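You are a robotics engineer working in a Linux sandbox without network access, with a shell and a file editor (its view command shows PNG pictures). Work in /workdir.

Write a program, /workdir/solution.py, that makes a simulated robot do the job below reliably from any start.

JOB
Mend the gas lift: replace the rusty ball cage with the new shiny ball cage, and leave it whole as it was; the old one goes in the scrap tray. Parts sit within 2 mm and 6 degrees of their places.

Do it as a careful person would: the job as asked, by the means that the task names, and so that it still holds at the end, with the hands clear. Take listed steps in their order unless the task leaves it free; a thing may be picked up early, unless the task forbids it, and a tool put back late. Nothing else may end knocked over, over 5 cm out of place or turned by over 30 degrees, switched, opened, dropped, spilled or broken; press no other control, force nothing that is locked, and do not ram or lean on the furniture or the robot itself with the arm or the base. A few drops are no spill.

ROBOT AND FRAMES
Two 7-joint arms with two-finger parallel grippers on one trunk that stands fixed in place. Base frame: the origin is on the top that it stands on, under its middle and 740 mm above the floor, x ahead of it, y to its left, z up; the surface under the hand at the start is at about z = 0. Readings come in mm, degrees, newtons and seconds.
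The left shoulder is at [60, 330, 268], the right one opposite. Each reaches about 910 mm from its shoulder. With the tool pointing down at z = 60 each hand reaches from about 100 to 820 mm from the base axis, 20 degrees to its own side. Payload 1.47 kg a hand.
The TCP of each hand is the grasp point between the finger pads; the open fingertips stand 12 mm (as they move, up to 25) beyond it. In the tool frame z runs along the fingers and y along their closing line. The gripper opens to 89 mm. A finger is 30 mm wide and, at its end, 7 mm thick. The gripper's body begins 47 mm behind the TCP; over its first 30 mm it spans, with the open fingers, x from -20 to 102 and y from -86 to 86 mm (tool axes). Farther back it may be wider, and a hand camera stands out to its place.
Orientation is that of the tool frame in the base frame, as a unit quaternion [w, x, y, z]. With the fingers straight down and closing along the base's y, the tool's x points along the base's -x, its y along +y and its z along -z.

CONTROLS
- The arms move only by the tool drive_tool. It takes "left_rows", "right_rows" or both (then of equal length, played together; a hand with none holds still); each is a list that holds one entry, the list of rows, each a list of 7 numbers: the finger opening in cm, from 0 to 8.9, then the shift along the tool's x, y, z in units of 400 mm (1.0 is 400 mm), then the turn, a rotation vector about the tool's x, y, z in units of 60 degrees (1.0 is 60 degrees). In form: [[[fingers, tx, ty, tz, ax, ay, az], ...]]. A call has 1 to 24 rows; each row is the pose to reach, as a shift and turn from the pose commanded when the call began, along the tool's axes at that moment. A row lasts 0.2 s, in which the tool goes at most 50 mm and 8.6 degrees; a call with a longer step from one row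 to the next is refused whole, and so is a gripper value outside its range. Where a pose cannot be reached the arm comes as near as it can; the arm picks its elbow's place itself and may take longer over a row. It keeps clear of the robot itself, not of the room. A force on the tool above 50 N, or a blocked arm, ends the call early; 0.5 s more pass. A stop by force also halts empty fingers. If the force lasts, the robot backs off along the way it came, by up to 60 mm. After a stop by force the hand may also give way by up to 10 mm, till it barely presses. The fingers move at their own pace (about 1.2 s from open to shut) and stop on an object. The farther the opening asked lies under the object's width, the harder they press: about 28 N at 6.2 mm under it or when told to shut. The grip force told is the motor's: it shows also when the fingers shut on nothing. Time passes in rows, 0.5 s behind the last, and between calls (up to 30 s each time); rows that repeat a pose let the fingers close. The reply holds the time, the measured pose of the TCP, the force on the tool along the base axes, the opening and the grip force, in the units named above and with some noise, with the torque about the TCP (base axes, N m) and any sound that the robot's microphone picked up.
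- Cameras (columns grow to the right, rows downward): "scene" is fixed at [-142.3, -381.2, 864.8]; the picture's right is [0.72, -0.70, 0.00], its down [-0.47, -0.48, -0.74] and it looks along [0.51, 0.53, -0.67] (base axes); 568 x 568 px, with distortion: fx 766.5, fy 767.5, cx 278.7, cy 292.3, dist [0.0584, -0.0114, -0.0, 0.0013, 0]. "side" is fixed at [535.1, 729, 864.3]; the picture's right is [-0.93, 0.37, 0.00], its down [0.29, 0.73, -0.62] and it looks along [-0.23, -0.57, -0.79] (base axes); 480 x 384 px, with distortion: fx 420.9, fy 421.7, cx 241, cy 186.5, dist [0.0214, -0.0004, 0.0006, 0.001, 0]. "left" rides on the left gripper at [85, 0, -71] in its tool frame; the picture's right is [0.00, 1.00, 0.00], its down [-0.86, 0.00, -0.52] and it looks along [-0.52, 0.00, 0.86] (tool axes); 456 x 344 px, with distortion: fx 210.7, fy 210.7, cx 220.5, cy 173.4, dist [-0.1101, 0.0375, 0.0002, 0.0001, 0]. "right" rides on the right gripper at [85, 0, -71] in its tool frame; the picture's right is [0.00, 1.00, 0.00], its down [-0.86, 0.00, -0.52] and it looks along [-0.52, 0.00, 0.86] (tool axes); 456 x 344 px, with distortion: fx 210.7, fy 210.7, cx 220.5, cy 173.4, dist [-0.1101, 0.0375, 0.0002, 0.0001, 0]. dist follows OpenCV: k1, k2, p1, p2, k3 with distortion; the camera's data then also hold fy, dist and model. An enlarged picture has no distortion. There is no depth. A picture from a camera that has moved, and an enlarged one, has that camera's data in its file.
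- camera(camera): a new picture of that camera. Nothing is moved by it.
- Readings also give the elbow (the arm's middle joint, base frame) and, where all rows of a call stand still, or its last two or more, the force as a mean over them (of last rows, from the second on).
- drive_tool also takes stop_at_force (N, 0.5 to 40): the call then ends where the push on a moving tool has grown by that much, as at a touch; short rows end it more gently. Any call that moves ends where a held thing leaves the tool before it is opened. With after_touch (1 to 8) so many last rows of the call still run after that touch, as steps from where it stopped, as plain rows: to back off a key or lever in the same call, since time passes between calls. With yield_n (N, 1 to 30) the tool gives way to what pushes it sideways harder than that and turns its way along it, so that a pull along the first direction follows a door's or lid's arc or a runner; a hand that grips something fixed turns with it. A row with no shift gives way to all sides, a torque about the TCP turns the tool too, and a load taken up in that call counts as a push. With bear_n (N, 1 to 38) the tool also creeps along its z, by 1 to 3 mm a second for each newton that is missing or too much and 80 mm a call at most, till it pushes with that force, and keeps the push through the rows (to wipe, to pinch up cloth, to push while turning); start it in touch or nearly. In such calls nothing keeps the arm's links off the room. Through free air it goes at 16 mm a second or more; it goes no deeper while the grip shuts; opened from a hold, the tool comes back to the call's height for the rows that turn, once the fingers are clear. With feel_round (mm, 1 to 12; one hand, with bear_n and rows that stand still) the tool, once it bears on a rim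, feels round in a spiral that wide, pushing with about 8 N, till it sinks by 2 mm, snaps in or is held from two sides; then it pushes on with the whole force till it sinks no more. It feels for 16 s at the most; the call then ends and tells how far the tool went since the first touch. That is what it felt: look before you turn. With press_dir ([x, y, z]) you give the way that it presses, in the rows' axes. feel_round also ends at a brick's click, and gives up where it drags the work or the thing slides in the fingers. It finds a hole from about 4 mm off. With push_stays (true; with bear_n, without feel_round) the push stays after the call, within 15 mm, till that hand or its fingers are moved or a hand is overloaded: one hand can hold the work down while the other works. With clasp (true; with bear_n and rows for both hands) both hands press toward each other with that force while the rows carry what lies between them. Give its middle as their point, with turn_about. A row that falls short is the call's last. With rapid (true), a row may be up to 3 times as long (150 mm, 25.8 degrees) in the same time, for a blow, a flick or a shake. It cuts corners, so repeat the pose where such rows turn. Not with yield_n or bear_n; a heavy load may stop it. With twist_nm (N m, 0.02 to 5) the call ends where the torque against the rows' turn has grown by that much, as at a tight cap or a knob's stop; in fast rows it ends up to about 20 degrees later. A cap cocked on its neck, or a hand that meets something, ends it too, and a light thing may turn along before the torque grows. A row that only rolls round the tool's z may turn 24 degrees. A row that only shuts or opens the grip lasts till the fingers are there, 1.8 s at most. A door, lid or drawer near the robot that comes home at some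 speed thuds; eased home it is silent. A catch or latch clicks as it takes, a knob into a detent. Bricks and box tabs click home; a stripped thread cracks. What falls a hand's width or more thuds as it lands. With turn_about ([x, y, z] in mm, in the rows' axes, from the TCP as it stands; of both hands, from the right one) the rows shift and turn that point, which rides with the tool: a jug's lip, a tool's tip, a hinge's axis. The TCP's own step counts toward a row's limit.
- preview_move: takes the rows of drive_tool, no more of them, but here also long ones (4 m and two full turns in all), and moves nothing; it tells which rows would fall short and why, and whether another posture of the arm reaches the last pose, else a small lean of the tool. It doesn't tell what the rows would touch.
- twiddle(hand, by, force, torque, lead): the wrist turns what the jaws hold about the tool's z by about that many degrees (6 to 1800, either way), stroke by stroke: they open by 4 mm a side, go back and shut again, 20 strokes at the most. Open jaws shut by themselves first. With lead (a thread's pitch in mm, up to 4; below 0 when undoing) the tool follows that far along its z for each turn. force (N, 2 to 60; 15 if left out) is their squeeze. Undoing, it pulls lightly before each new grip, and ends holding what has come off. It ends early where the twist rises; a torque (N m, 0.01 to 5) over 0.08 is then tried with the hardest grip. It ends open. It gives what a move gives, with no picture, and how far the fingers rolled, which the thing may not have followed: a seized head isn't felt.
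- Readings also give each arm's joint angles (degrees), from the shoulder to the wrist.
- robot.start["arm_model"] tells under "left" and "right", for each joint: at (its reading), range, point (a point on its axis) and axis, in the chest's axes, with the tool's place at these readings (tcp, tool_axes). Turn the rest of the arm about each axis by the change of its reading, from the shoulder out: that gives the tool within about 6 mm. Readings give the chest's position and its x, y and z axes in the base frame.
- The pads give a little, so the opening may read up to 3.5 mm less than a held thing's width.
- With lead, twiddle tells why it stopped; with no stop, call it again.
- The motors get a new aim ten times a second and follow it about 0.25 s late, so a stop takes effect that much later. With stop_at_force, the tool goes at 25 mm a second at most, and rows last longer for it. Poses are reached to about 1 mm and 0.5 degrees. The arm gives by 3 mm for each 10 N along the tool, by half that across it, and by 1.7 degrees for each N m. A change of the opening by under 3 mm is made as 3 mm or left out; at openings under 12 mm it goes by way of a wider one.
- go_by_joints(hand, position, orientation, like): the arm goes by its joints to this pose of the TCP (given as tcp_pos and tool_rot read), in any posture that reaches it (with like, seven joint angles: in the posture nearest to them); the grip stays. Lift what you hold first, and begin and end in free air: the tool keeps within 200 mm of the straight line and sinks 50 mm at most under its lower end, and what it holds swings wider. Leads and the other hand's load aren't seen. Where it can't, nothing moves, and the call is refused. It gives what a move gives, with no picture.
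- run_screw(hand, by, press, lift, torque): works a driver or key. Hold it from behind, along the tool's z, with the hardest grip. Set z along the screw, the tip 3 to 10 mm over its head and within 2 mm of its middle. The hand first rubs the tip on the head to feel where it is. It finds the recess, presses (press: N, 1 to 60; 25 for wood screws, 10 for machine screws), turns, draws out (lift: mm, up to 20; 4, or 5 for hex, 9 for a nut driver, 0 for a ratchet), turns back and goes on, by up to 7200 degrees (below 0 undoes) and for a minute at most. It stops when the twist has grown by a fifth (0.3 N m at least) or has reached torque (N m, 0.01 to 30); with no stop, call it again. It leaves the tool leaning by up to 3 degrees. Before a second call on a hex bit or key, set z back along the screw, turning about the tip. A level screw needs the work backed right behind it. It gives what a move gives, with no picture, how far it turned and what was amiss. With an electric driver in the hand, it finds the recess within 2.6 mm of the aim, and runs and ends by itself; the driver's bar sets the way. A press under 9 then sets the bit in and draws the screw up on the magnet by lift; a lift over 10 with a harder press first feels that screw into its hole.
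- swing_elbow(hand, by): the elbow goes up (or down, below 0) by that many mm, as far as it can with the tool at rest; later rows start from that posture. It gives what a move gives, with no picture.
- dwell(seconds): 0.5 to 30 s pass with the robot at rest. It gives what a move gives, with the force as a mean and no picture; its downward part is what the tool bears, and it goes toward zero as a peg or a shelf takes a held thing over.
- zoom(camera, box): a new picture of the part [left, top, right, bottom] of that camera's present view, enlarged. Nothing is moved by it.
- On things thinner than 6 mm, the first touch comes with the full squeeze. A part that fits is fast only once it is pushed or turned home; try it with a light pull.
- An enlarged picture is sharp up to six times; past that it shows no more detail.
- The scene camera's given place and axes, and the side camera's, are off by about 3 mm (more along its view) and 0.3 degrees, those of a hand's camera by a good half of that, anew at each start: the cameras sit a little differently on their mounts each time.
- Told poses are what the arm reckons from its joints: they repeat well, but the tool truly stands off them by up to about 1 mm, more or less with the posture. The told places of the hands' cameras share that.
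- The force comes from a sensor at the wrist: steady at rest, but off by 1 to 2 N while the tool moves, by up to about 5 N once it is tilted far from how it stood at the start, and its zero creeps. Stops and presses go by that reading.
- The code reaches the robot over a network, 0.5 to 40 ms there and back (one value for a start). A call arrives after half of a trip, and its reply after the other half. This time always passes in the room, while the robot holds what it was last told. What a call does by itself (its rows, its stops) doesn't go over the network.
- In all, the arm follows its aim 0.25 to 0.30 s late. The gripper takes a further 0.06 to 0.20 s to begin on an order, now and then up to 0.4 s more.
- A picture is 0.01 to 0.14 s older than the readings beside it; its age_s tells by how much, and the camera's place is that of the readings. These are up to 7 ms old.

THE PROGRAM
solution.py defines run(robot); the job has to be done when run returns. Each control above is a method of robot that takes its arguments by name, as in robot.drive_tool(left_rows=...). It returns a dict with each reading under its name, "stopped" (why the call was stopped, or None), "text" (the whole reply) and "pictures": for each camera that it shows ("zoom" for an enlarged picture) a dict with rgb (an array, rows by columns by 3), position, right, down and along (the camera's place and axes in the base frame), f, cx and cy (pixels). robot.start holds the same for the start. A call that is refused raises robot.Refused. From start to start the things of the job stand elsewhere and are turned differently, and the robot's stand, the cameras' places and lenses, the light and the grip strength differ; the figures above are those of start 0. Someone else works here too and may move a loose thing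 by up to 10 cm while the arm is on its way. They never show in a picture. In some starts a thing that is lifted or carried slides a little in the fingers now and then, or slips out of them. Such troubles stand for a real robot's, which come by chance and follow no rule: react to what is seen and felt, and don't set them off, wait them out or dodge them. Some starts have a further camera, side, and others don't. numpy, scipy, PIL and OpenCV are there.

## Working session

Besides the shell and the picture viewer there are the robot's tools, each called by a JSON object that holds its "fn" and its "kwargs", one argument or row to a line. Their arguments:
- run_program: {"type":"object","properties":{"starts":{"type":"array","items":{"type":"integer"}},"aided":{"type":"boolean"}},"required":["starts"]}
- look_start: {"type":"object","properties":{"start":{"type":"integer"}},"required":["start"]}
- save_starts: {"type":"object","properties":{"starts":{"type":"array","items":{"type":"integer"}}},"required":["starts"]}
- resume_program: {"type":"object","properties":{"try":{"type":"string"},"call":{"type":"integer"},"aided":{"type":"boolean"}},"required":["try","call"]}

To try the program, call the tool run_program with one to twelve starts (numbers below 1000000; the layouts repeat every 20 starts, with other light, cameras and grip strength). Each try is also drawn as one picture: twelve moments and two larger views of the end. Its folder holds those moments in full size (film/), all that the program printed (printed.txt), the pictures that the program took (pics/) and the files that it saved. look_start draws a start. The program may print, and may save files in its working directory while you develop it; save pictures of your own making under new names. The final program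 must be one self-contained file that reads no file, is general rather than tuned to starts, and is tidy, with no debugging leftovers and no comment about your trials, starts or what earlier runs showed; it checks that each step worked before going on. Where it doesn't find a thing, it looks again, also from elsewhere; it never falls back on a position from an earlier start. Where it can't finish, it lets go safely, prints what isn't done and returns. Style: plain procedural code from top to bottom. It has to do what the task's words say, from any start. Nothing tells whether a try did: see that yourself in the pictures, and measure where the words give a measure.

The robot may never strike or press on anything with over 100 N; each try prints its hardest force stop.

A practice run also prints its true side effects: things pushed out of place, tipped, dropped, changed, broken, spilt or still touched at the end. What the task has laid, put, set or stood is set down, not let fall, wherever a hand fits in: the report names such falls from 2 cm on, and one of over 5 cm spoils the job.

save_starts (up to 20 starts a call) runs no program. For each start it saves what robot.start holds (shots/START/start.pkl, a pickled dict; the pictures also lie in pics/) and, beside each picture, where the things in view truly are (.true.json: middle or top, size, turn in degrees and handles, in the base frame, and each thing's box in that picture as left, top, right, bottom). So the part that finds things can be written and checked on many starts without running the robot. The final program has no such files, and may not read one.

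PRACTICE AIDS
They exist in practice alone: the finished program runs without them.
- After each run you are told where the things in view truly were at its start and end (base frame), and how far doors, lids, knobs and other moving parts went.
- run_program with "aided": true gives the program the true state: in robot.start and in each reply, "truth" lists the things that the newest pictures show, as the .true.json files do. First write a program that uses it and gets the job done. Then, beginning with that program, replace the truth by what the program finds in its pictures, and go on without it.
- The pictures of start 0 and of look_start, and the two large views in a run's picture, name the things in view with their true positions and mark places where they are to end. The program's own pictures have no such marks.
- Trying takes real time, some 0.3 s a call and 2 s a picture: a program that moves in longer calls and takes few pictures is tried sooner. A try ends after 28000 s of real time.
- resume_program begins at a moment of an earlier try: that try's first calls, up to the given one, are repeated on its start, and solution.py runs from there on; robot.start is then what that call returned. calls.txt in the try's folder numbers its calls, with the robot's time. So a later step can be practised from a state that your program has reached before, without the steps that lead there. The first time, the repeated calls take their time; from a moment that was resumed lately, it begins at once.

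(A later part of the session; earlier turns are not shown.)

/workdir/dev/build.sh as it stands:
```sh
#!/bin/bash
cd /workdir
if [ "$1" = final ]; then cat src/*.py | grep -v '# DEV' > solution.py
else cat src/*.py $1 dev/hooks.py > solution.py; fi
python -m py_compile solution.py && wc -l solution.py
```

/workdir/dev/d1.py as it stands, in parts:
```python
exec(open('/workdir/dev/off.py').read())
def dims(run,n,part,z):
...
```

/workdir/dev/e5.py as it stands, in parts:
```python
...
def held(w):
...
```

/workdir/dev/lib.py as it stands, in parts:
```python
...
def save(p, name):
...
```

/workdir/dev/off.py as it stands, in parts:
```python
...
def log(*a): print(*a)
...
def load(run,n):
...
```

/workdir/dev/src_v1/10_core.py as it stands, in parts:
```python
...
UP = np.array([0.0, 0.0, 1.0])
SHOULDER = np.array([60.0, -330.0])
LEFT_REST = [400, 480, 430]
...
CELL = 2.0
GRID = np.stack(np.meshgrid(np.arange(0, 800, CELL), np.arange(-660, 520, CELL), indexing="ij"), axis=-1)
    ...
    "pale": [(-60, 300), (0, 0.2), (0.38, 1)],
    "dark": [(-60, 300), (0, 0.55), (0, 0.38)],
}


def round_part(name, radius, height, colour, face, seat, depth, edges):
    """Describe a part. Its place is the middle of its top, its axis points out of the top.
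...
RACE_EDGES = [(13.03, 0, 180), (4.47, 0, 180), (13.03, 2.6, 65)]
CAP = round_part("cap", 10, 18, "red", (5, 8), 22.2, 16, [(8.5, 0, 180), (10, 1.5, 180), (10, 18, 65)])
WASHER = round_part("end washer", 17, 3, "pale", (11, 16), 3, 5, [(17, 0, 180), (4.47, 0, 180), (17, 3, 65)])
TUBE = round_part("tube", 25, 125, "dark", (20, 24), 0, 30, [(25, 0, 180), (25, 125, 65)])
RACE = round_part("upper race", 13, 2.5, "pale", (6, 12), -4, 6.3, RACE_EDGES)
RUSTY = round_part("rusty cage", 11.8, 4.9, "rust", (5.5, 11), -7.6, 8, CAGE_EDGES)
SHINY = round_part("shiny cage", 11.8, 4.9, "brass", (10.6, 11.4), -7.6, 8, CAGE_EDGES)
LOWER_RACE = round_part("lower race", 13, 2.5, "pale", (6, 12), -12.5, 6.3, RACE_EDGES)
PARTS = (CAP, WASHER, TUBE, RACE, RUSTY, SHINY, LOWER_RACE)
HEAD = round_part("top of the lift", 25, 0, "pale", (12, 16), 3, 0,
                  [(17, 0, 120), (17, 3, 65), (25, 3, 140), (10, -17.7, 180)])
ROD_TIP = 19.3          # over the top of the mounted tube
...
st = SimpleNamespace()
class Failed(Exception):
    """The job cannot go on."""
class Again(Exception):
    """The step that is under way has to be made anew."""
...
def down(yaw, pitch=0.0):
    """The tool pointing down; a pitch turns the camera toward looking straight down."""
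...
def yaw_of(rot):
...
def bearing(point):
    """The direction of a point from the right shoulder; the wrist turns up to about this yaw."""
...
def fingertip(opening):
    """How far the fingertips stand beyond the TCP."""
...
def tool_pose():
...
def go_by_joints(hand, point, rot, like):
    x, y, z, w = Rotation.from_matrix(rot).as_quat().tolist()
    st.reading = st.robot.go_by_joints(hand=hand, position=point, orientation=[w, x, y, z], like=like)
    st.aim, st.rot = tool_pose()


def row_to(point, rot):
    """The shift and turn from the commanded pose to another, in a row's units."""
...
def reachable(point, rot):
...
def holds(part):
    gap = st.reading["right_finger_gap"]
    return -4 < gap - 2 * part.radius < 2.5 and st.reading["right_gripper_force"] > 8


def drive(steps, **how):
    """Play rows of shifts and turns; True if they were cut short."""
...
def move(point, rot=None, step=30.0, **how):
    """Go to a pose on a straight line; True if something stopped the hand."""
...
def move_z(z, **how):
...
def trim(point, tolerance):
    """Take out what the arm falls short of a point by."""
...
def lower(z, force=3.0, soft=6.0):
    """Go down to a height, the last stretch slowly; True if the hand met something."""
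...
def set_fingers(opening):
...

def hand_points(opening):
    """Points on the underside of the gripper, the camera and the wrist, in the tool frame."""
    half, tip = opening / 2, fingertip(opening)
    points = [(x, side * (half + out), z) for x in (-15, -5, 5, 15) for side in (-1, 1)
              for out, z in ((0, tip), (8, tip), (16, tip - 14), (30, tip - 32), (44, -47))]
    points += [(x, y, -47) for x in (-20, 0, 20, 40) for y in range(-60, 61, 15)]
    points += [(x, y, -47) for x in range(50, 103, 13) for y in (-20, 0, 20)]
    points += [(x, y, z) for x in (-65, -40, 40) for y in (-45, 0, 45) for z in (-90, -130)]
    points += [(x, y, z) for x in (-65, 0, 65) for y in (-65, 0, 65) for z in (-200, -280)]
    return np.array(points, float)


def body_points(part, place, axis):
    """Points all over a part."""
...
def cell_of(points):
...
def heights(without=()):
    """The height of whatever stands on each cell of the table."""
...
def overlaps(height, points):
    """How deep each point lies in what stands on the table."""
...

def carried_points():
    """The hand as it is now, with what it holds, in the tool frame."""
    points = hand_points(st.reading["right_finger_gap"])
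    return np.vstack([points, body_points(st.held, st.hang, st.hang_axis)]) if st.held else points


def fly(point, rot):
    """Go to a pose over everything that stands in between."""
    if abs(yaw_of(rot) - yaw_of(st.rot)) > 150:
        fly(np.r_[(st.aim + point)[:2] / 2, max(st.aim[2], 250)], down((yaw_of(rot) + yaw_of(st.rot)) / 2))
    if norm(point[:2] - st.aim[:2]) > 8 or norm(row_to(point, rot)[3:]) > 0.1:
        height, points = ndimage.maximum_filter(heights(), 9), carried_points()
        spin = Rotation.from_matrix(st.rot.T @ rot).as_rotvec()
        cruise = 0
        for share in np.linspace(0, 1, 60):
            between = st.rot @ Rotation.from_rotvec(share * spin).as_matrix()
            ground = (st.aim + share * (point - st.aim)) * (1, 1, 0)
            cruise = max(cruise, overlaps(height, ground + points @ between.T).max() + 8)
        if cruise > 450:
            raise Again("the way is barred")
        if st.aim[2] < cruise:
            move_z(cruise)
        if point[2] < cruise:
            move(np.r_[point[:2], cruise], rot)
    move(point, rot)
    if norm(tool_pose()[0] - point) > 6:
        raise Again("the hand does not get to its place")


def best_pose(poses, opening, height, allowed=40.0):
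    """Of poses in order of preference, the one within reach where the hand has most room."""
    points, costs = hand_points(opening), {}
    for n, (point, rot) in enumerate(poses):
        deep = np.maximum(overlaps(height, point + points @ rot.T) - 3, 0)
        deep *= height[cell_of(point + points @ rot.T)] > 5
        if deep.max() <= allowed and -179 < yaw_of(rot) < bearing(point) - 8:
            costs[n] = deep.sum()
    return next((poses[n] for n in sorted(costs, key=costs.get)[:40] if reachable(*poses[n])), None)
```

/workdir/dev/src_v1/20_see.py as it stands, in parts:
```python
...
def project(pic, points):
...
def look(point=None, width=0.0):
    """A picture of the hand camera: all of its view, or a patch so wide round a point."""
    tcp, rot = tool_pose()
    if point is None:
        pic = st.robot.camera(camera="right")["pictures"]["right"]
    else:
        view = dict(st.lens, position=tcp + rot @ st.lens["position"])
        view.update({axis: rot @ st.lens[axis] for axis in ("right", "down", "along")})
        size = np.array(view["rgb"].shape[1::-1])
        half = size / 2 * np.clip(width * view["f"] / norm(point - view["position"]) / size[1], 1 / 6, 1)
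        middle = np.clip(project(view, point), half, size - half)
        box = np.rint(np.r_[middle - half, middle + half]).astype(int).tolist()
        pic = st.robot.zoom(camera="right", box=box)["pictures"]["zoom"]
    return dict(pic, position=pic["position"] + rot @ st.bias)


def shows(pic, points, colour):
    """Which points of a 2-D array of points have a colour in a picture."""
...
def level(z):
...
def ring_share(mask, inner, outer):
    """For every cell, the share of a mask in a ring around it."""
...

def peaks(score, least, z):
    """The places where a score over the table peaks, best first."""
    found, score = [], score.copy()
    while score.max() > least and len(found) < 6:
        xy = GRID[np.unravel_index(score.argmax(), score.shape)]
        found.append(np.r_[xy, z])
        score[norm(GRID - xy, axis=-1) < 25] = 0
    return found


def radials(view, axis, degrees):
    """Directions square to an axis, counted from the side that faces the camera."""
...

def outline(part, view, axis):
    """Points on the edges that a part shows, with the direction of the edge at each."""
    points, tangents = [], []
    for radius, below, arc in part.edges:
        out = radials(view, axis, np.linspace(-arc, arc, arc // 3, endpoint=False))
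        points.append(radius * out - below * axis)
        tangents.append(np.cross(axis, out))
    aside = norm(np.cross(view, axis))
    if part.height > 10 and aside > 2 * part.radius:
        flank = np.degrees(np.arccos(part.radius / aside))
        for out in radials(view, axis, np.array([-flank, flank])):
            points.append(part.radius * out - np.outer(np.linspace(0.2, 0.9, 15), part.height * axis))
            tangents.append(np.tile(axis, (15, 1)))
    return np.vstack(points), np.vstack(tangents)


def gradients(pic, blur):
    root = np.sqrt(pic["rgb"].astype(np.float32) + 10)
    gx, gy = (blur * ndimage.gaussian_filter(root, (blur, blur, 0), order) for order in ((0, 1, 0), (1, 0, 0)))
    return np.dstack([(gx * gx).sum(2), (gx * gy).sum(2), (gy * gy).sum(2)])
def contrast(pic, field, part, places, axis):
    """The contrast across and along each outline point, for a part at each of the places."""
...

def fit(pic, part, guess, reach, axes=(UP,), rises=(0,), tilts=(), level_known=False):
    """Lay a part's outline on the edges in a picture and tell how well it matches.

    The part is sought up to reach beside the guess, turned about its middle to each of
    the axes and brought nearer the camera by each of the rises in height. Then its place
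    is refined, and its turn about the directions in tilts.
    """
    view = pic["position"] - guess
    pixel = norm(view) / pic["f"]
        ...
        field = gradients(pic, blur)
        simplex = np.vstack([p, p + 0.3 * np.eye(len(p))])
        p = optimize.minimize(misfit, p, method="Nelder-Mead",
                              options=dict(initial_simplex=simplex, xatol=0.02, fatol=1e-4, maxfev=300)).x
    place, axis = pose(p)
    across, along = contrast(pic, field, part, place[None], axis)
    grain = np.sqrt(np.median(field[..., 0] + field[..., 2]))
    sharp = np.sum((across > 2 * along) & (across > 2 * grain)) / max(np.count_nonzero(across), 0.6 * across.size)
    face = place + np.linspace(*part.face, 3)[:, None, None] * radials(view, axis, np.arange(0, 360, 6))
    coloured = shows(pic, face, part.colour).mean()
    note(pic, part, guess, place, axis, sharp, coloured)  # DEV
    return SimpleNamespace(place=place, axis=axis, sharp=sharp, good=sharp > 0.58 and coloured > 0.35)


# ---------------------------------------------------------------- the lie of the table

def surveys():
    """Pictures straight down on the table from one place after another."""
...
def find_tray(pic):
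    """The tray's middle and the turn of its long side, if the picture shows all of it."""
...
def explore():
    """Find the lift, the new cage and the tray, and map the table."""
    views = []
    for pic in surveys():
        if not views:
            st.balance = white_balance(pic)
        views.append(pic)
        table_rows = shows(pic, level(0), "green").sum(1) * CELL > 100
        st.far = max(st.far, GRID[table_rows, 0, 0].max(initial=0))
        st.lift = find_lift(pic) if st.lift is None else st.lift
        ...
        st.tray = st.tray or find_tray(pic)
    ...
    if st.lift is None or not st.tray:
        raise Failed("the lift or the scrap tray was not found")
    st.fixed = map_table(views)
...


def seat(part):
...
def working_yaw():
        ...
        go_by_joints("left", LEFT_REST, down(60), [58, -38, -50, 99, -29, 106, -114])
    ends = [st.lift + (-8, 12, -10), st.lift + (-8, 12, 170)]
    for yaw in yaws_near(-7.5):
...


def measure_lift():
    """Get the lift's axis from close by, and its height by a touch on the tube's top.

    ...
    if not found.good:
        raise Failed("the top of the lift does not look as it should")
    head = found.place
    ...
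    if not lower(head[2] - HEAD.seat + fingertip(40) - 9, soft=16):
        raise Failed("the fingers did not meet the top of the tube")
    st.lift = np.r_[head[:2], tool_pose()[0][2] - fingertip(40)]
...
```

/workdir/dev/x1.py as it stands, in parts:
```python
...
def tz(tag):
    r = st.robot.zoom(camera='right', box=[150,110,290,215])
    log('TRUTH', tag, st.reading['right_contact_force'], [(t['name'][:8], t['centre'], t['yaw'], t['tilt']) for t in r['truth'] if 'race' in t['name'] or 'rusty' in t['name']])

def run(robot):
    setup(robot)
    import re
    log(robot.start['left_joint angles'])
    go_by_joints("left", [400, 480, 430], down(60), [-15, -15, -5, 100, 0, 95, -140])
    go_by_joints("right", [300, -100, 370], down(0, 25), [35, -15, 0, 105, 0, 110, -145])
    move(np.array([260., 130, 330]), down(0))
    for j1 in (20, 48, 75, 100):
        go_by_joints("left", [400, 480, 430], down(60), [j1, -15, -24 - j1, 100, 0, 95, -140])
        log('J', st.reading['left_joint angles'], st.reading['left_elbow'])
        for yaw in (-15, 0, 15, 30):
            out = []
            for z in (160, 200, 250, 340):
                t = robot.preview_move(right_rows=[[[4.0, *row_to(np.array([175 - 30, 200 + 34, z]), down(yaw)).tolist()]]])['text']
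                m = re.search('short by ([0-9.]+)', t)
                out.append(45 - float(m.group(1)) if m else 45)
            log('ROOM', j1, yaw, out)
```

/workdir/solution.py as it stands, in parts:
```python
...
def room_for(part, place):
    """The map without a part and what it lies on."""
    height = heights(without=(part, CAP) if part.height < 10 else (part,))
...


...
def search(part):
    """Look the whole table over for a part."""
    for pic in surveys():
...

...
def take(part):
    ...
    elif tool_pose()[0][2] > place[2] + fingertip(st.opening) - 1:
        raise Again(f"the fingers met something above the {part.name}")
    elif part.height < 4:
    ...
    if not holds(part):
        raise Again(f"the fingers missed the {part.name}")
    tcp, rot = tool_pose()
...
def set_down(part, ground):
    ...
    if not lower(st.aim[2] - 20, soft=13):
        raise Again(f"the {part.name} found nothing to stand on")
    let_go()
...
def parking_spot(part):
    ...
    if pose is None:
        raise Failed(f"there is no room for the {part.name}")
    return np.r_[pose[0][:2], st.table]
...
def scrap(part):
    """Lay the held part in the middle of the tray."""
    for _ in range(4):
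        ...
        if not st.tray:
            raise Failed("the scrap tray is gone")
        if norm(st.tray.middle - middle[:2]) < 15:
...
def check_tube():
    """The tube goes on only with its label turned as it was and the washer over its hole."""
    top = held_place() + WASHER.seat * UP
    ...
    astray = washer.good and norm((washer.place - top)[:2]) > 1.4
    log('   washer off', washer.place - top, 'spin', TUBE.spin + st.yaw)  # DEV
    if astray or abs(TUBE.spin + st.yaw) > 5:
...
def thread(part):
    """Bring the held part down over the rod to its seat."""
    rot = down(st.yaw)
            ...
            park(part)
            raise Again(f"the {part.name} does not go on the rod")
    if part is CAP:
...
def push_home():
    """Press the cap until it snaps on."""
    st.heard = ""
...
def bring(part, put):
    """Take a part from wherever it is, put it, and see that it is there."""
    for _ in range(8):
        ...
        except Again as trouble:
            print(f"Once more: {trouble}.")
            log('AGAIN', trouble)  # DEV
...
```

```bash
cd /workdir; python - <<'EOF'
import re
def sub(path, old, new):
    s=open(path).read()
    assert s.count(old)==1, (path, s.count(old), old[:60])
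    open(path,'w').write(s.replace(old,new))
def subfn(path, name, new):
    s=open(path).read()
    m=re.search(r'^def %s\(.*?(?=^\n\n(?:def |# ---|class |[A-Za-z])|\Z)'%name, s, re.S|re.M)
    assert m,(name)
    open(path,'w').write(s[:m.start()]+new.lstrip('\n')+s[m.end():])
open('dev/ed.py','w').write('''import re
C,S,J='/workdir/src/10_core.py','/workdir/src/20_see.py','/workdir/src/30_job.py'
def sub(path, old, new):
    s=open(path).read()
    assert s.count(old)==1, (path, s.count(old), old[:60])
    open(path,'w').write(s.replace(old,new))
def subfn(path, name, new):
    s=open(path).read()
    m=re.search(r'^def %s\\(.*?(?=^\\n\\n(?:def |# ---|class |[A-Za-z])|\\Z)'%name, s, re.S|re.M)
    assert m,(name)
    open(path,'w').write(s[:m.start()]+new.lstrip('\\n')+s[m.end():])
''')
C,S,J='src/10_core.py','src/20_see.py','src/30_job.py'
sub(C,'''CAP = round_part("cap", 10, 18, "red", (5, 8), 22.2, 16, [(8.5, 0, 180), (10, 1.5, 180), (10, 18, 65)])''',
'''CAP = round_part("cap", 10, 18, "red", (5, 8), 22.2, 16,
                 [(8.5, 0, 180), (10, 1.5, 180), (10, 18, 180), (4.3, 18, 180)])''')
sub(C,'''[(25, 0, 180), (25, 125, 65)])''','''[(25, 0, 180), (25, 125, 180)])''')
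sub(C,'''"top of the lift", 25, 0,''','''"top of the lift", 25, 6,''')
sub(C,'''return -4 < gap - 2 * part.radius < 2.5 and''','''return -4 < gap - 2 * part.radius < 1 and''')
subfn(C,'hand_points','''
def hand_points(opening):
    """Points on the underside of the gripper, the camera and the wrist, in the tool frame."""
    half, tip = opening / 2, fingertip(opening)
    points = [(x, side * (half + out), z) for x in (-15, -5, 5, 15) for side in (-1, 1)
              for out, z in ((0, tip), (8, tip), (16, tip - 14), (30, tip - 32), (44, -47))]
    points += [(x, y, -47) for x in (-20, 0, 20, 40) for y in range(-60, 61, 15)]
    points += [(x, y, -47) for x in range(50, 103, 13) for y in (-20, 0, 20)]
    points += [(x, y, z) for x in (-65, -40, 0, 40) for y in (-45, -22, 0, 22, 45) for z in (-90, -125, -160)]
    points += [(x, y, z) for x in range(-64, 65, 32) for y in range(-64, 65, 32) for z in (-200, -240, -280)]
    return np.array(points, float)
''')
subfn(C,'carried_points','''
def carried_points():
    """The hand with what it holds, in the tool frame."""
    points = hand_points(max(st.opening, st.reading["right_finger_gap"]))
    return np.vstack([points, body_points(st.held, st.hang, st.hang_axis)]) if st.held else points
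''')
subfn(C,'fly','''
def fly(point, rot):
    """Go to a pose over everything that stands in between."""
    if abs(yaw_of(rot) - yaw_of(st.rot)) > 150:
        fly(np.r_[(st.aim + point)[:2] / 2, max(st.aim[2], 250)], down((yaw_of(rot) + yaw_of(st.rot)) / 2))
    legs = [(point, rot)]
    if norm(point[:2] - st.aim[:2]) > 8 or norm(row_to(point, rot)[3:]) > 0.1:
        height, points = ndimage.maximum_filter(heights(), 9), carried_points()
        spin = Rotation.from_matrix(st.rot.T @ rot).as_rotvec()
        cruise = 0
        for share in np.linspace(0, 1, 60):
            between = st.rot @ Rotation.from_rotvec(share * spin).as_matrix()
            ground = (st.aim + share * (point - st.aim)) * (1, 1, 0)
            cruise = max(cruise, overlaps(height, ground + points @ between.T).max() + (25 if st.held else 8))
        if cruise > 470:
            raise Again("the way is barred")
        if point[2] < cruise:
            legs.insert(0, (np.r_[point[:2], cruise], rot))
        if st.aim[2] < cruise:
            legs.insert(0, (np.r_[st.aim[:2], cruise], st.rot))
    for leg in legs:
        move(*leg)
        if norm(tool_pose()[0] - leg[0]) > 6:
            raise Again("the hand was held up on its way")
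''')
subfn(C,'best_pose','''
def best_pose(poses, opening, height, allowed=40.0):
    """Of poses in order of preference, the one within reach where the hand has most room.

    Only the fingers may be allowed to come where the map is not clear.
    """
    points, costs = hand_points(opening), {}
    for n, (point, rot) in enumerate(poses):
        placed = point + points @ rot.T
        deep = np.maximum(overlaps(height, placed) - 3, 0) * (height[cell_of(placed)] > 5)
        if np.all(deep <= allowed * (points[:, 2] > -40)) and -179 < yaw_of(rot) < bearing(point) - 8:
            costs[n] = deep.sum()
    return next((poses[n] for n in sorted(costs, key=costs.get)[:40] if reachable(*poses[n])), None)
''')
subfn(S,'outline','''
def outline(part, view, axis):
    """Points on the edges that a part shows, with the direction of the edge at each."""
    points, tangents = [], []
    for radius, below, arc in part.edges:
        end_shows = view @ axis > 0 if below <= part.height / 2 else view @ axis < -part.height
        if not end_shows:
            arc = 65 * (radius > part.radius - 1)
        out = radials(view, axis, np.linspace(-arc, arc, arc // 3, endpoint=False))
        points.append(radius * out - below * axis)
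        tangents.append(np.cross(axis, out))
    aside = norm(np.cross(view, axis))
    if part.height > 10 and aside > 2 * part.radius:
        flank = np.degrees(np.arccos(part.radius / aside))
        for out in radials(view, axis, np.array([-flank, flank])):
            points.append(part.radius * out - np.outer(np.linspace(0.2, 0.9, 15), part.height * axis))
            tangents.append(np.tile(axis, (15, 1)))
    return np.vstack(points), np.vstack(tangents)
''')
sub(S,'''    face = place + np.linspace(*part.face, 3)[:, None, None] * radials(view, axis, np.arange(0, 360, 6))
    coloured = shows(pic, face, part.colour).mean()''','''    face = np.linspace(*part.face, 3)[:, None, None] * radials(view, axis, np.arange(0, 360, 6))
    coloured = shows(pic, face + place - axis * span_of(part, axis) / 2, part.colour).mean()''')
sub(S,'''def fit(pic, part,''','''def span_of(part, axis):
    """How much of a part's length has to be looked at: none while it stands upright."""
    return part.height * (axis[2] < 0.9)


def fit(pic, part,''')
sub(S,'''# ---------------------------------------------------------------- the lie of the table
''','''def recognise(pic, part, ground, reach, rises):
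    """Fit a part, resting near a point, in each posture that it can have; the best match."""
    postures = [([UP], part.height / 2, [])]
    if part.height > 10:
        headings = radials(np.array([1.0, 0, 0]), UP, np.arange(0, 360, 15 if part is CAP else 6))
        postures += [([-UP], part.height / 2, []), (headings, part.radius, [UP])]
    fits = [fit(pic, part, ground + z * UP + axes[0] * part.height / 2, reach, axes, rises, tilts)
            for axes, z, tilts in postures]
    return max(fits, key=lambda found: found.sharp + found.good)


# ---------------------------------------------------------------- the lie of the table
''')
sub(S,'''st.lift + (-8, 12, 170)]''','''st.lift + (-8, 12, 175)]''')
sub(S,'''raise Failed("the top of the lift does not look as it should")''','''raise Again("the top of the lift does not look as it should")''')
sub(S,'''raise Failed("the fingers did not meet the top of the tube")''','''raise Again("the fingers did not meet the top of the tube")''')
sub(S,'''raise Failed("the lift or the scrap tray was not found")''','''raise Again("the lift or the scrap tray was not found")''')
sub(S,'''    views = []
    for pic in surveys():
        if not views:''','''    views, st.lift, st.tray, SHINY.place = [], None, None, None
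    for pic in surveys():
        if not views:''')
EOF
cat > src/30_job.py <<'EOF'


# ---------------------------------------------------------------- finding parts

def on_rod(place):
    return norm(place[:2] - st.lift[:2]) < 8


def yaws_near(yaw):
    return sorted(np.arange(yaw % 15 - 180, 180, 15), key=lambda trial: abs(trial - yaw))


def grip_opening(part, axis):
    return 2 * part.radius + (16 if span_of(part, axis) else 6 if part is WASHER else 10)


def grip_point(part, place):
    """Where the TCP goes to take an upright part from above."""
    depth = st.cage_depth if part in (RUSTY, SHINY) and on_rod(place) else part.depth
    return place + (fingertip(2 * part.radius) - depth) * UP


def leaning_grips(part, place, axis):
    """Poses round a fallen part, those first from which the hand can turn it upright."""
    heading = np.degrees(np.arctan2(axis[1], axis[0]))
    if axis[2] < -0.9:
        turns = [down(yaw, pitch) for pitch in (-30, 55, 0) for yaw in yaws_near(-90)]
    else:
        turns = [down(heading, 50), down(heading + 180, -30), down(heading), down(heading + 180)]
    poses = []
    for rot in turns:
        point = place - axis * min(part.height / 2, 28) - 8 * rot[:, 2]
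        lowest = (point + hand_points(2 * part.radius) @ rot.T)[:, 2].min()
        poses.append((point + max(0, body_points(part, place, axis)[:, 2].min() + 1 - lowest) * UP, rot))
    return poses


def room_for(part, place, axis):
    """The map without a part and what it lies on."""
    height = heights(without=(part, CAP) if part.height < 10 else (part,))
    around = norm(GRID - (place - axis * min(part.height / 2, 28))[:2], axis=-1) < 26
    height[around] = np.minimum(height[around], body_points(part, place, axis)[:, 2].min())
    return height


def grip_pose(part, place, axis, yaw):
    """The pose, near a yaw, in which the hand fits round a part; None if there is none."""
    if on_rod(place):
        return grip_point(part, place), down(st.yaw)
    if span_of(part, axis):
        poses = leaning_grips(part, place, axis)
    else:
        poses = [(grip_point(part, place), down(trial)) for trial in yaws_near(yaw)]
    return best_pose(poses, grip_opening(part, axis), room_for(part, place, axis))


def hover(part, place, axis, reach):
    """Look at a place from close by, with the hand turned as it would be to grip there."""
    span = span_of(part, axis)
    middle = place - axis * span / 2
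    grip = grip_pose(part, place, axis, st.yaw)
    rot = down(yaw_of(grip[1]) if grip else min(st.yaw, bearing(place) - 25))
    if not st.held:
        st.opening = grip_opening(part, axis)
    point = middle + (45 + 3 * reach + 0.7 * span + 12 * bool(st.held)) * UP
    point[2] += max(0, overlaps(heights(), point + carried_points() @ rot.T).max() + 8)
    if not grip and not reachable(point, rot):
        return None
    fly(point, rot)
    return look(middle, 2 * part.radius + span + 3 * reach + 10)


def inspect(part, place, axis=UP, widely=False):
    """Measure a part that should be at a place, or anyhow near it; None if it is not there."""
    for _ in range(3):
        pic = hover(part, place, axis, 15 if widely else 5)
        if pic is None:
            return None
        if widely:
            ground = np.r_[(place - axis * part.height / 2)[:2], body_points(part, place, axis)[:, 2].min()]
            found = recognise(pic, part, ground, 15, (-12, -6, 0, 6, 12))
        else:
            ways = [axis, -axis] if span_of(part, axis) or (part is CAP and not on_rod(place)) else [axis]
            found = fit(pic, part, place, 5, ways, tilts=[UP] * (abs(axis[2]) < 0.9))
        if not found.good:
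            return None
        if not widely and norm(found.place - place) < 4:
            break
        place, axis, widely = found.place, found.axis, False
    return found


def sightings(pic, part):
    """What looks like the part in a picture from above, the best match first."""
    size = max(part.radius, part.height / 2)
    plane = level(min(part.height / 2, part.radius))
    new = ~shows(pic, plane, "green") & shows(pic, plane, "any") & (heights() == 0)
    score = np.max([ring_share(mask, 0, size) - ring_share(mask, size + 6, size + 14)
                    for mask in (new, shows(pic, plane, part.colour))], axis=0)
    score[st.fixed > 100] = 0
    fits = []
    for ground in peaks(score, 0.2, st.table, 15 + size):
        zoomed = look(ground + plane[0, 0, 2] * UP, 2.5 * size + 50)
        found = recognise(zoomed, part, ground, 10 + size / 4, (0, 15, 30))
        taken = any(other.place is not None and norm(other.place - found.place) < 12 and other.radius == part.radius
                    for other in PARTS)
        if found.sharp > 0.5 and not taken:
            fits.append(found)
    return sorted(fits, key=lambda found: -found.sharp - found.good)


def search(part):
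    """Look the whole table over for a part."""
    for pic in surveys():
        for guess in sightings(pic, part):
            found = inspect(part, guess.place, guess.axis, widely=True)
            if found:
                return found
    st.robot.camera(camera='scene')  # DEV
    raise Failed(f"the {part.name} was not found within reach")


def locate(part):
    """Find a part: where it was left, else near there, else anywhere on the table."""
    place, part.place, found = part.place, None, None
    try:
        if place is not None:
            found = inspect(part, place, part.axis) or inspect(part, place, part.axis, widely=True)
        found = found or search(part)
        place, part.axis = found.place, found.axis
    finally:
        part.place = place


def lies_at(part, place):
    """See whether a part is upright at a place."""
    found = inspect(part, place)
    log('   PUT', part.name, place, found and found.place)  # DEV
    part.place, part.axis = (found.place, found.axis) if found else (place, UP)
    return bool(found) and found.axis[2] > 0.9 and abs(found.place[2] - place[2]) < 2.5


# ---------------------------------------------------------------- holding parts

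def held_place():
    tcp, rot = tool_pose()
    return tcp + rot @ st.hang


def standing_pitch():
    """The hand's pitch at which the held part would be upright."""
    return np.degrees(np.arctan2(st.hang_axis[0], -st.hang_axis[2]))


def check_hold():
    """Measure how the part sits in the fingers; False if it is not made out."""
    part, (tcp, rot) = st.held, tool_pose()
    guess, axis = held_place(), rot @ st.hang_axis
    pic = look(guess - axis * part.height / 4, 2 * part.radius + 25 + 0.7 * part.height)
    found = fit(pic, part, guess, 5, [axis], (-5, 0, 5), [rot[:, 1]])
    if found.sharp < 0.7 or norm(found.place - guess) > 4:
        leaning = [Rotation.from_rotvec(rot[:, 1] * tilt, degrees=True).apply(axis)
                   for tilt in (0, -6, 6, -12, 12, -20, 20)]
        fits = [fit(pic, part, guess - sunk * rot[:, 2] * -1, 12, leaning, (0,), [rot[:, 1]])
                for sunk in np.arange(-6, part.depth + 1, 6)]
        fits = [one for one in fits if abs((one.place - tcp) @ rot[:, 1]) < 3]
        found = max([found] + fits, key=lambda one: one.sharp + one.good)
    if found.good:
        log('   hang', part.name, st.hang, '->', rot.T @ (found.place - tcp), 'axis', rot.T @ found.axis)  # DEV
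        st.hang, st.hang_axis = rot.T @ (found.place - tcp), rot.T @ found.axis
        if not st.bias[1]:
            st.bias[1], st.hang[1] = -st.hang[1], 0
            st.lift = st.lift + st.bias[1] * rot[:, 1]
    return found.good


def let_go():
    """Open the fingers and draw the hand straight up."""
    part, st.held = st.held, None
    width = st.reading["right_finger_gap"]
    if part:
        part.place, part.axis, width = held_place(), UP, 2 * part.radius
        part.spin += yaw_of(st.rot)
        if on_rod(part.place):
            part.place = seat(part)
    set_fingers(min(width + 10, 89))
    move_z(st.aim[2] + 40, step=20)


def grip(part):
    """Shut the fingers on the part under the hand."""
    pose = grip_pose(part, part.place, part.axis, yaw_of(st.rot))
    if pose is None:
        raise Failed(f"the hand cannot get at the {part.name}")
    point, rot = pose
    depth = part.place[2] + fingertip(2 * part.radius) - point[2] if part.axis[2] > 0.9 else part.depth
    set_fingers(grip_opening(part, part.axis))
    fly(point + (depth + 6) * UP, rot)
    if not lower(point[2]):
        trim(point, (1, 1, 0.45))
    elif tool_pose()[0][2] > point[2] + depth - 1:
        raise Again(f"the fingers met something above the {part.name}")
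    elif part.height < 4:
        move_z(st.aim[2] - 1)
    set_fingers(0)
    if not holds(part):
        if part in (RUSTY, SHINY):
            st.cage_depth += 0.7 if st.reading["right_finger_gap"] < 2 * part.radius else -0.7
        raise Again(f"the fingers missed the {part.name}")
    tcp, rot = tool_pose()
    st.held, st.hang, st.hang_axis = part, rot.T @ (part.place - tcp), rot.T @ part.axis
    part.place = None
    part.spin -= yaw_of(rot)


def take(part):
    """Grip a part and lift it clear, alone."""
    grip(part)
    start, from_rod = st.aim[2], on_rod(st.aim)
    stuck = move_z(start + 24, step=5, stop_at_force=35 if part is CAP else 15)
    below = RUSTY if part is RACE else LOWER_RACE
    if not stuck and from_rod and part in (RACE, RUSTY) and on_rod(below.place):
        stuck = fit(look(below.place, 45), below, below.place, 2).sharp < 0.5
    if stuck:
        move_z(start + 1, step=5)
        let_go()
        raise Again(f"the {part.name} did not come free")
    if from_rod:
        move_z(st.aim[2] + max(0, st.lift[2] + ROD_TIP + 25 + part.height - held_place()[2]), step=15)
    check_hold()


# ---------------------------------------------------------------- putting parts

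def resting_point(ground, rot):
    """Where the TCP is when the held part, or a finger beside it, meets a surface at a point."""
    middle = rot @ (st.hang - st.hang_axis * st.held.height / 2)
    return ground - np.r_[middle[:2], (carried_points() @ rot.T)[:, 2].min()]


def release_pitch(part):
    """The hand's pitch in which the part will stand when let go, or at least lie flat."""
    stand = standing_pitch()
    lowest, slack = (-45, 10) if part is TUBE else (-32, 22)
    if abs(stand) < 3:
        return 0.0
    if not lowest - slack < stand < 55 + slack:
        stand -= 90 * np.sign(stand)
    return np.clip(stand, lowest, 55)


def set_down(part, ground):
    """Put the held part on the surface at a point, by touch; where its top should be then."""
    place, pitch = ground + part.height * UP, release_pitch(part)
    yaw = -90 if abs(pitch) > 15 or abs(standing_pitch()) > 15 else -part.spin if part is TUBE else st.yaw
    poses = [(resting_point(ground, down(trial, pitch)), down(trial, pitch)) for trial in yaws_near(yaw)]
    pose = best_pose(poses, grip_opening(part, UP), room_for(part, place, UP))
    if pose is None:
        raise Again(f"the hand does not fit where the {part.name} is to go")
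    fly(pose[0] + 30 * UP, pose[1])
    check_hold()
    rot = down(yaw_of(pose[1]), release_pitch(part))
    point = resting_point(ground, rot)
    move(point + 12 * UP, rot, stop_at_force=8)
    for _ in range(3):
        if not lower(point[2] - 8, soft=13):
            raise Again(f"the {part.name} found nothing to stand on")
        if st.aim[2] < point[2] + 5:
            break
    let_go()
    return place


def parking_spot(part):
    """Bare table near the lift, not tried before, where a part is in nobody's way."""
    height = heights()
    room = ndimage.distance_transform_edt(height == 0) * CELL
    good = room > part.radius + 22 + span_of(part, st.hang_axis * -1) / 2
    good &= (GRID[..., 0] > 150) & (GRID[..., 1] < 230)
    good &= (norm(GRID - SHOULDER, axis=-1) > 290) & (norm(GRID - SHOULDER * (1, -1), axis=-1) > 220)
    for other in [st.tray.middle] + [p.place[:2] for p in PARTS if p.place is not None]:
        good &= norm((GRID - other) / ((150, 115) if part is TUBE else (90, 90)), axis=-1) > 1
    for tried in st.spots:
        good &= norm(GRID - tried, axis=-1) > 30
    spots = GRID[::5, ::5][good[::5, ::5]]
    spots = spots[np.argsort(norm(spots - st.lift[:2], axis=1))]
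    poses = [(grip_point(part, np.r_[spot, part.height]), down(st.yaw)) for spot in spots]
    pose = best_pose(poses, 2 * part.radius + 10, ndimage.maximum_filter(height, 11), allowed=0)
    if pose is None:
        raise Failed(f"there is no room for the {part.name}")
    st.spots.append(pose[0][:2])
    return np.r_[pose[0][:2], st.table]


def park(part):
    """Set the held part aside; a thin one is easier to take up again from the top of the cap."""
    if part.height < 4 and CAP.place is not None and not on_rod(CAP.place) and lies_at(CAP, CAP.place):
        return set_down(part, CAP.place)
    return set_down(part, parking_spot(part))


def scrap(part):
    """Lay the held part in the middle of the tray."""
    for _ in range(4):
        middle = np.r_[st.tray.middle, st.table + 4]
        pose = grip_pose(part, middle + part.height * UP, UP, st.yaw)
        if pose:
            fly(middle + 150 * UP, pose[1])
        tray = find_tray(look()) or next(filter(None, map(find_tray, surveys())), None)
        if not tray:
            raise Failed("the scrap tray is gone")
        st.tray = tray
        if norm(tray.middle - middle[:2]) < 15:
            break
    return set_down(part, np.r_[st.tray.middle, middle[2]])


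def check_tube():
    """The tube goes on only with its label turned as it was and the washer over its hole."""
    top = held_place() + WASHER.seat * UP
    washer = fit(look(top, 75), WASHER, top, 12)
    log('   washer off', washer.place - top, 'spin', TUBE.spin + st.yaw)  # DEV
    if washer.good and norm((washer.place - top)[:2]) > 1.4:
        TUBE.place = park(TUBE)
        WASHER.place = TUBE.place + WASHER.seat * UP
        attempt(bring, WASHER, park)
        raise Again("the washer had shifted on the tube")
    if abs((TUBE.spin + st.yaw + 180) % 360 - 180) > 5:
        raise Again("the tube is turned")


def slide_on(part, goal):
    """Go down the rod with the held part; True if it gets to its seat or the fingers rest below it."""
    rest = max(goal, seat(TUBE if part is WASHER else LOWER_RACE)[2] + fingertip(2 * part.radius))
    for stall in range(5):
        if not lower(goal - 2, force=6, soft=8) or st.aim[2] < rest + 2:
            return True
        if stall == 2:
            if st.aim[2] > goal + 38:
                break
            drive([np.zeros(6)] * 3, bear_n=8, feel_round=3)
    return False


def push_home():
    """Press the cap until it snaps on."""
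    for _ in range(10):
        if "snap" in st.heard or st.reading["right_contact_force"][2] > 28:
            break
        move_z(st.aim[2] - 2, step=1)
    move_z(tool_pose()[0][2], step=3)
    if "snap" not in st.heard:
        raise Again("the cap did not snap on")


def thread(part):
    """Bring the held part down over the rod to its seat."""
    rot, st.heard = down(st.yaw), ""
    entry = st.lift + (ROD_TIP + part.height) * UP
    for _ in range(3):
        fly(entry + 22 * UP - rot @ st.hang, rot)
        if not check_hold() or abs(standing_pitch()) > 3:
            raise Again(f"the {part.name} sits askew in the fingers")
        if part is TUBE:
            check_tube()
        point = entry + 3 * UP - rot @ st.hang
        move(point, rot)
        trim(point, (0.7, 0.7, 2))
        if slide_on(part, (seat(part) - rot @ st.hang)[2]):
            if part is CAP:
                push_home()
            let_go()
            return seat(part)
    raise Again(f"the {part.name} does not go on the rod")


# ---------------------------------------------------------------- the job

def attempt(step, *args):
    """Make a step, and make it anew, with an empty hand, when something goes amiss."""
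    for _ in range(14):
        try:
            if st.held:
                part = st.held
                lies_at(part, park(part))
            return step(*args)
        except Again as trouble:
            print(f"Once more: {trouble}.")
            log('AGAIN', trouble)  # DEV
            if not (st.held and holds(st.held)):
                let_go()
    raise Failed("it went amiss too often")


def prepare():
    """Learn the lie of the table, and make sure of the new cage before anything comes off."""
    go_by_joints("left", LEFT_REST, down(60), [-15, -15, -5, 100, 0, 95, -140])
    go_by_joints("right", [300, -100, 370], down(0, 25), [35, -15, 0, 105, 0, 110, -145])
    explore()
    measure_lift()
    locate(SHINY)


def bring(part, put):
    """Take a part from wherever it is, put it, and see that it is there."""
    locate(part)
    fallen = span_of(part, part.axis)
    take(part)
    if fallen:
        raise Again(f"the {part.name} has to be stood up first")
    if not lies_at(part, put(part)):
        raise Again(f"the {part.name} is not where it was put")


def mount(part):
    """See that a part is in its seat, and bring it there if it is not."""
    expected = part.place is None or on_rod(part.place)
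    if not (expected and lies_at(part, seat(part))):
        bring(part, thread)


def finish():
    """See that the rusty cage is still in the tray, and take the hand away."""
    if not lies_at(RUSTY, RUSTY.place):
        bring(RUSTY, scrap)
    next(surveys())


def give_up():
    """Leave nothing in the hand, and let nothing fall."""
    try:
        if st.held:
            park(st.held)
    except (Failed, Again, st.robot.Refused):
        st.held = None
        lower(fingertip(0), force=5)
    let_go()


STEPS = [
    ("finding the parts", prepare),
    ("taking off the cap", bring, CAP, park),
    ("taking off the tube", bring, TUBE, park),
    ("taking off the upper race", bring, RACE, park),
    ("scrapping the rusty cage", bring, RUSTY, scrap),
    *((f"seating the {part.name}", mount, part) for part in (LOWER_RACE, SHINY, RACE, TUBE, WASHER, CAP)),
    ("the last look", finish),
]


def run(robot):
    st.robot, st.reading = robot, robot.start
    st.aim, st.rot = tool_pose()
    lens = robot.start["pictures"]["right"]
    st.lens = dict(lens, position=st.rot.T @ (lens["position"] - st.aim))
    st.lens.update({axis: st.rot.T @ lens[axis] for axis in ("right", "down", "along")})
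    st.opening, st.held, st.heard, st.spots, st.cage_depth = 89.0, None, "", [], 3.8
    st.bias, st.balance = np.zeros(3), np.ones(3)
    st.lift, st.tray, st.far, st.fixed = None, None, 500.0, np.full(GRID.shape[:2], 270.0)
    for part in PARTS:
        part.place, part.axis, part.spin = None, UP, 0.0
    for n, (_, step, *args) in enumerate(STEPS):
        try:
            attempt(step, *args)
        except (Failed, robot.Refused) as trouble:
            print(f"Stopped: {trouble}. Not done: {', '.join(words for words, *_ in STEPS[n:])}.")
            log('FAILED', trouble)  # DEV
            give_up()
            return
    print("Done.")
EOF
python - <<'EOF'
import sys; sys.path.insert(0,'/workdir/dev')
from ed import *
sub(C,'''    "dark": [(-60, 300), (0, 0.55), (0, 0.38)],
''','''    "dark": [(-60, 300), (0, 0.55), (0, 0.38)],
    "any": [(-60, 300), (0, 1), (0, 1)],
''')
sub(S,'''def peaks(score, least, z):''','''def peaks(score, least, z, apart=25):''')
sub(S,'''axis=-1) < 25] = 0''','''axis=-1) < apart] = 0''')
sub(J,'guess - sunk * rot[:, 2] * -1','guess + sunk * rot[:, 2]')
sub(J,'span_of(part, st.hang_axis * -1) / 2','span_of(part, -st.hang_axis) / 2')
EOF
dev/build.sh; cat > dev/t2.py <<'EOF'
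exec(open('/workdir/dev/off.py').read())
import time
run='026_start0'
st.balance=load(run,6)[1]['balance']; st.bias=np.zeros(3)
for n in (9,10,12,14):
    p,f,d=load(run,n)
    t=time.time()
    for axes,z,tilts in [([UP],9,[]),([-UP],9,[]),(radials(np.array([1.,0,0]),UP,np.arange(0,360,15)),10,[UP])]:
        r=fit(p,CAP,np.array([343,-60,0])+z*UP+axes[0]*9,15,axes,(-12,-6,0,6,12),tilts)
        print(n,r.place,r.axis,round(r.sharp,2),r.good)
    print(time.time()-t)
EOF
python dev/t2.py
```

```text
1112 solution.py
9 [330.2  -64.66  61.14] [0. 0. 1.] 0.63 True
9 [330.77 -64.11  36.14] [ 0.  0. -1.] 0.52 False
9 [336.06 -72.27  24.29] [-0.02 -1.    0.  ] 0.73 True
2.4469211101531982
10 [337.97 -61.48  20.9 ] [0. 0. 1.] 0.53 False
10 [339.24 -61.83  -1.38] [ 0.  0. -1.] 0.38 False
10 [328.6  -61.85  10.27] [-1.    0.02  0.  ] 0.85 True
2.3635220527648926
12 [336.89 -65.28  11.57] [0. 0. 1.] 0.5 False
12 [336.12 -66.12 -17.49] [ 0.  0. -1.] 0.41 False
12 [329.95 -61.6   11.9 ] [-1.    0.02  0.  ] 0.68 True
2.2728941440582275
14 [340.11 -64.37  20.42] [0. 0. 1.] 0.66 True
14 [339.23 -64.34  -0.81] [ 0.  0. -1.] 0.5 False
14 [349.87 -64.51  10.25] [ 1.   -0.01  0.  ] 0.84 True
2.1783459186553955
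```

```bash
cd /workdir; cat > dev/t2.py <<'EOF'
exec(open('/workdir/dev/off.py').read())
run='026_start0'
st.balance=load(run,6)[1]['balance']; st.bias=np.zeros(3)
ims=[]
for n in (9,10,12,14):
    p,f,d=load(run,n)
    for ax,z in (([-1,0,0],10),([1,0,0],10),([0,0,1],9),([0,-1,0],10)):
        ax=np.array(ax,float)
        r=fit(p,CAP,np.array([339,-63,0])+z*UP+ax*9,5,[ax],(0,),[UP])
        a,b=contrast(p,gradients(p,1.2),CAP,r.place[None],r.axis)
        print(n,r.place,r.axis,round(r.sharp,2),r.good,np.sqrt(a).mean().round(3))
        im=p['rgb'].copy()
        for u,v in project(p,r.place+outline(CAP,p['position']-r.place,r.axis)[0])[::2]: cv2.circle(im,(int(round(u)),int(round(v))),1,(0,255,255),-1)
        ims.append(im[70:270,128:328])
Image.fromarray(np.vstack([np.hstack(ims[i:i+4]) for i in range(0,16,4)])).save('pics/a.png')
EOF
python dev/t2.py
```

```text
9 [330.11 -61.09   7.02] [-1.    0.01  0.  ] 0.81 True 0.899
9 [349.15 -61.5    9.04] [ 1.   -0.01  0.  ] 0.78 True 0.806
9 [330.29 -64.62  60.73] [0. 0. 1.] 0.64 True 0.752
9 [336.19 -72.23  23.74] [-0.02 -1.    0.  ] 0.73 True 0.881
10 [328.6  -61.86  10.28] [-1.    0.02  0.  ] 0.85 True 0.907
10 [347.97 -62.25  10.5 ] [ 1.   -0.03  0.  ] 0.57 False 0.671
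10 [338.01 -61.49  20.85] [0. 0. 1.] 0.53 False 0.633
10 [334.85 -69.23  18.84] [-0.05 -1.    0.  ] 0.65 True 0.642
12 [329.98 -61.48  12.07] [-1.    0.02  0.  ] 0.68 True 0.784
12 [347.95 -64.89   6.82] [ 1.   -0.01  0.  ] 0.74 True 0.755
12 [338.75 -61.3   18.21] [0. 0. 1.] 0.47 False 0.6
12 [337.76 -71.88   8.99] [-0.11 -0.99  0.  ] 0.52 False 0.597
14 [330.2  -64.24  10.06] [-1.    0.02  0.  ] 0.68 True 0.927
14 [349.86 -64.52  10.23] [ 1.   -0.01  0.  ] 0.84 True 1.017
14 [340.06 -64.36  20.34] [0. 0. 1.] 0.66 True 0.768
14 [339.69 -72.93  13.46] [ 0.01 -1.    0.  ] 0.51 False 0.74
```

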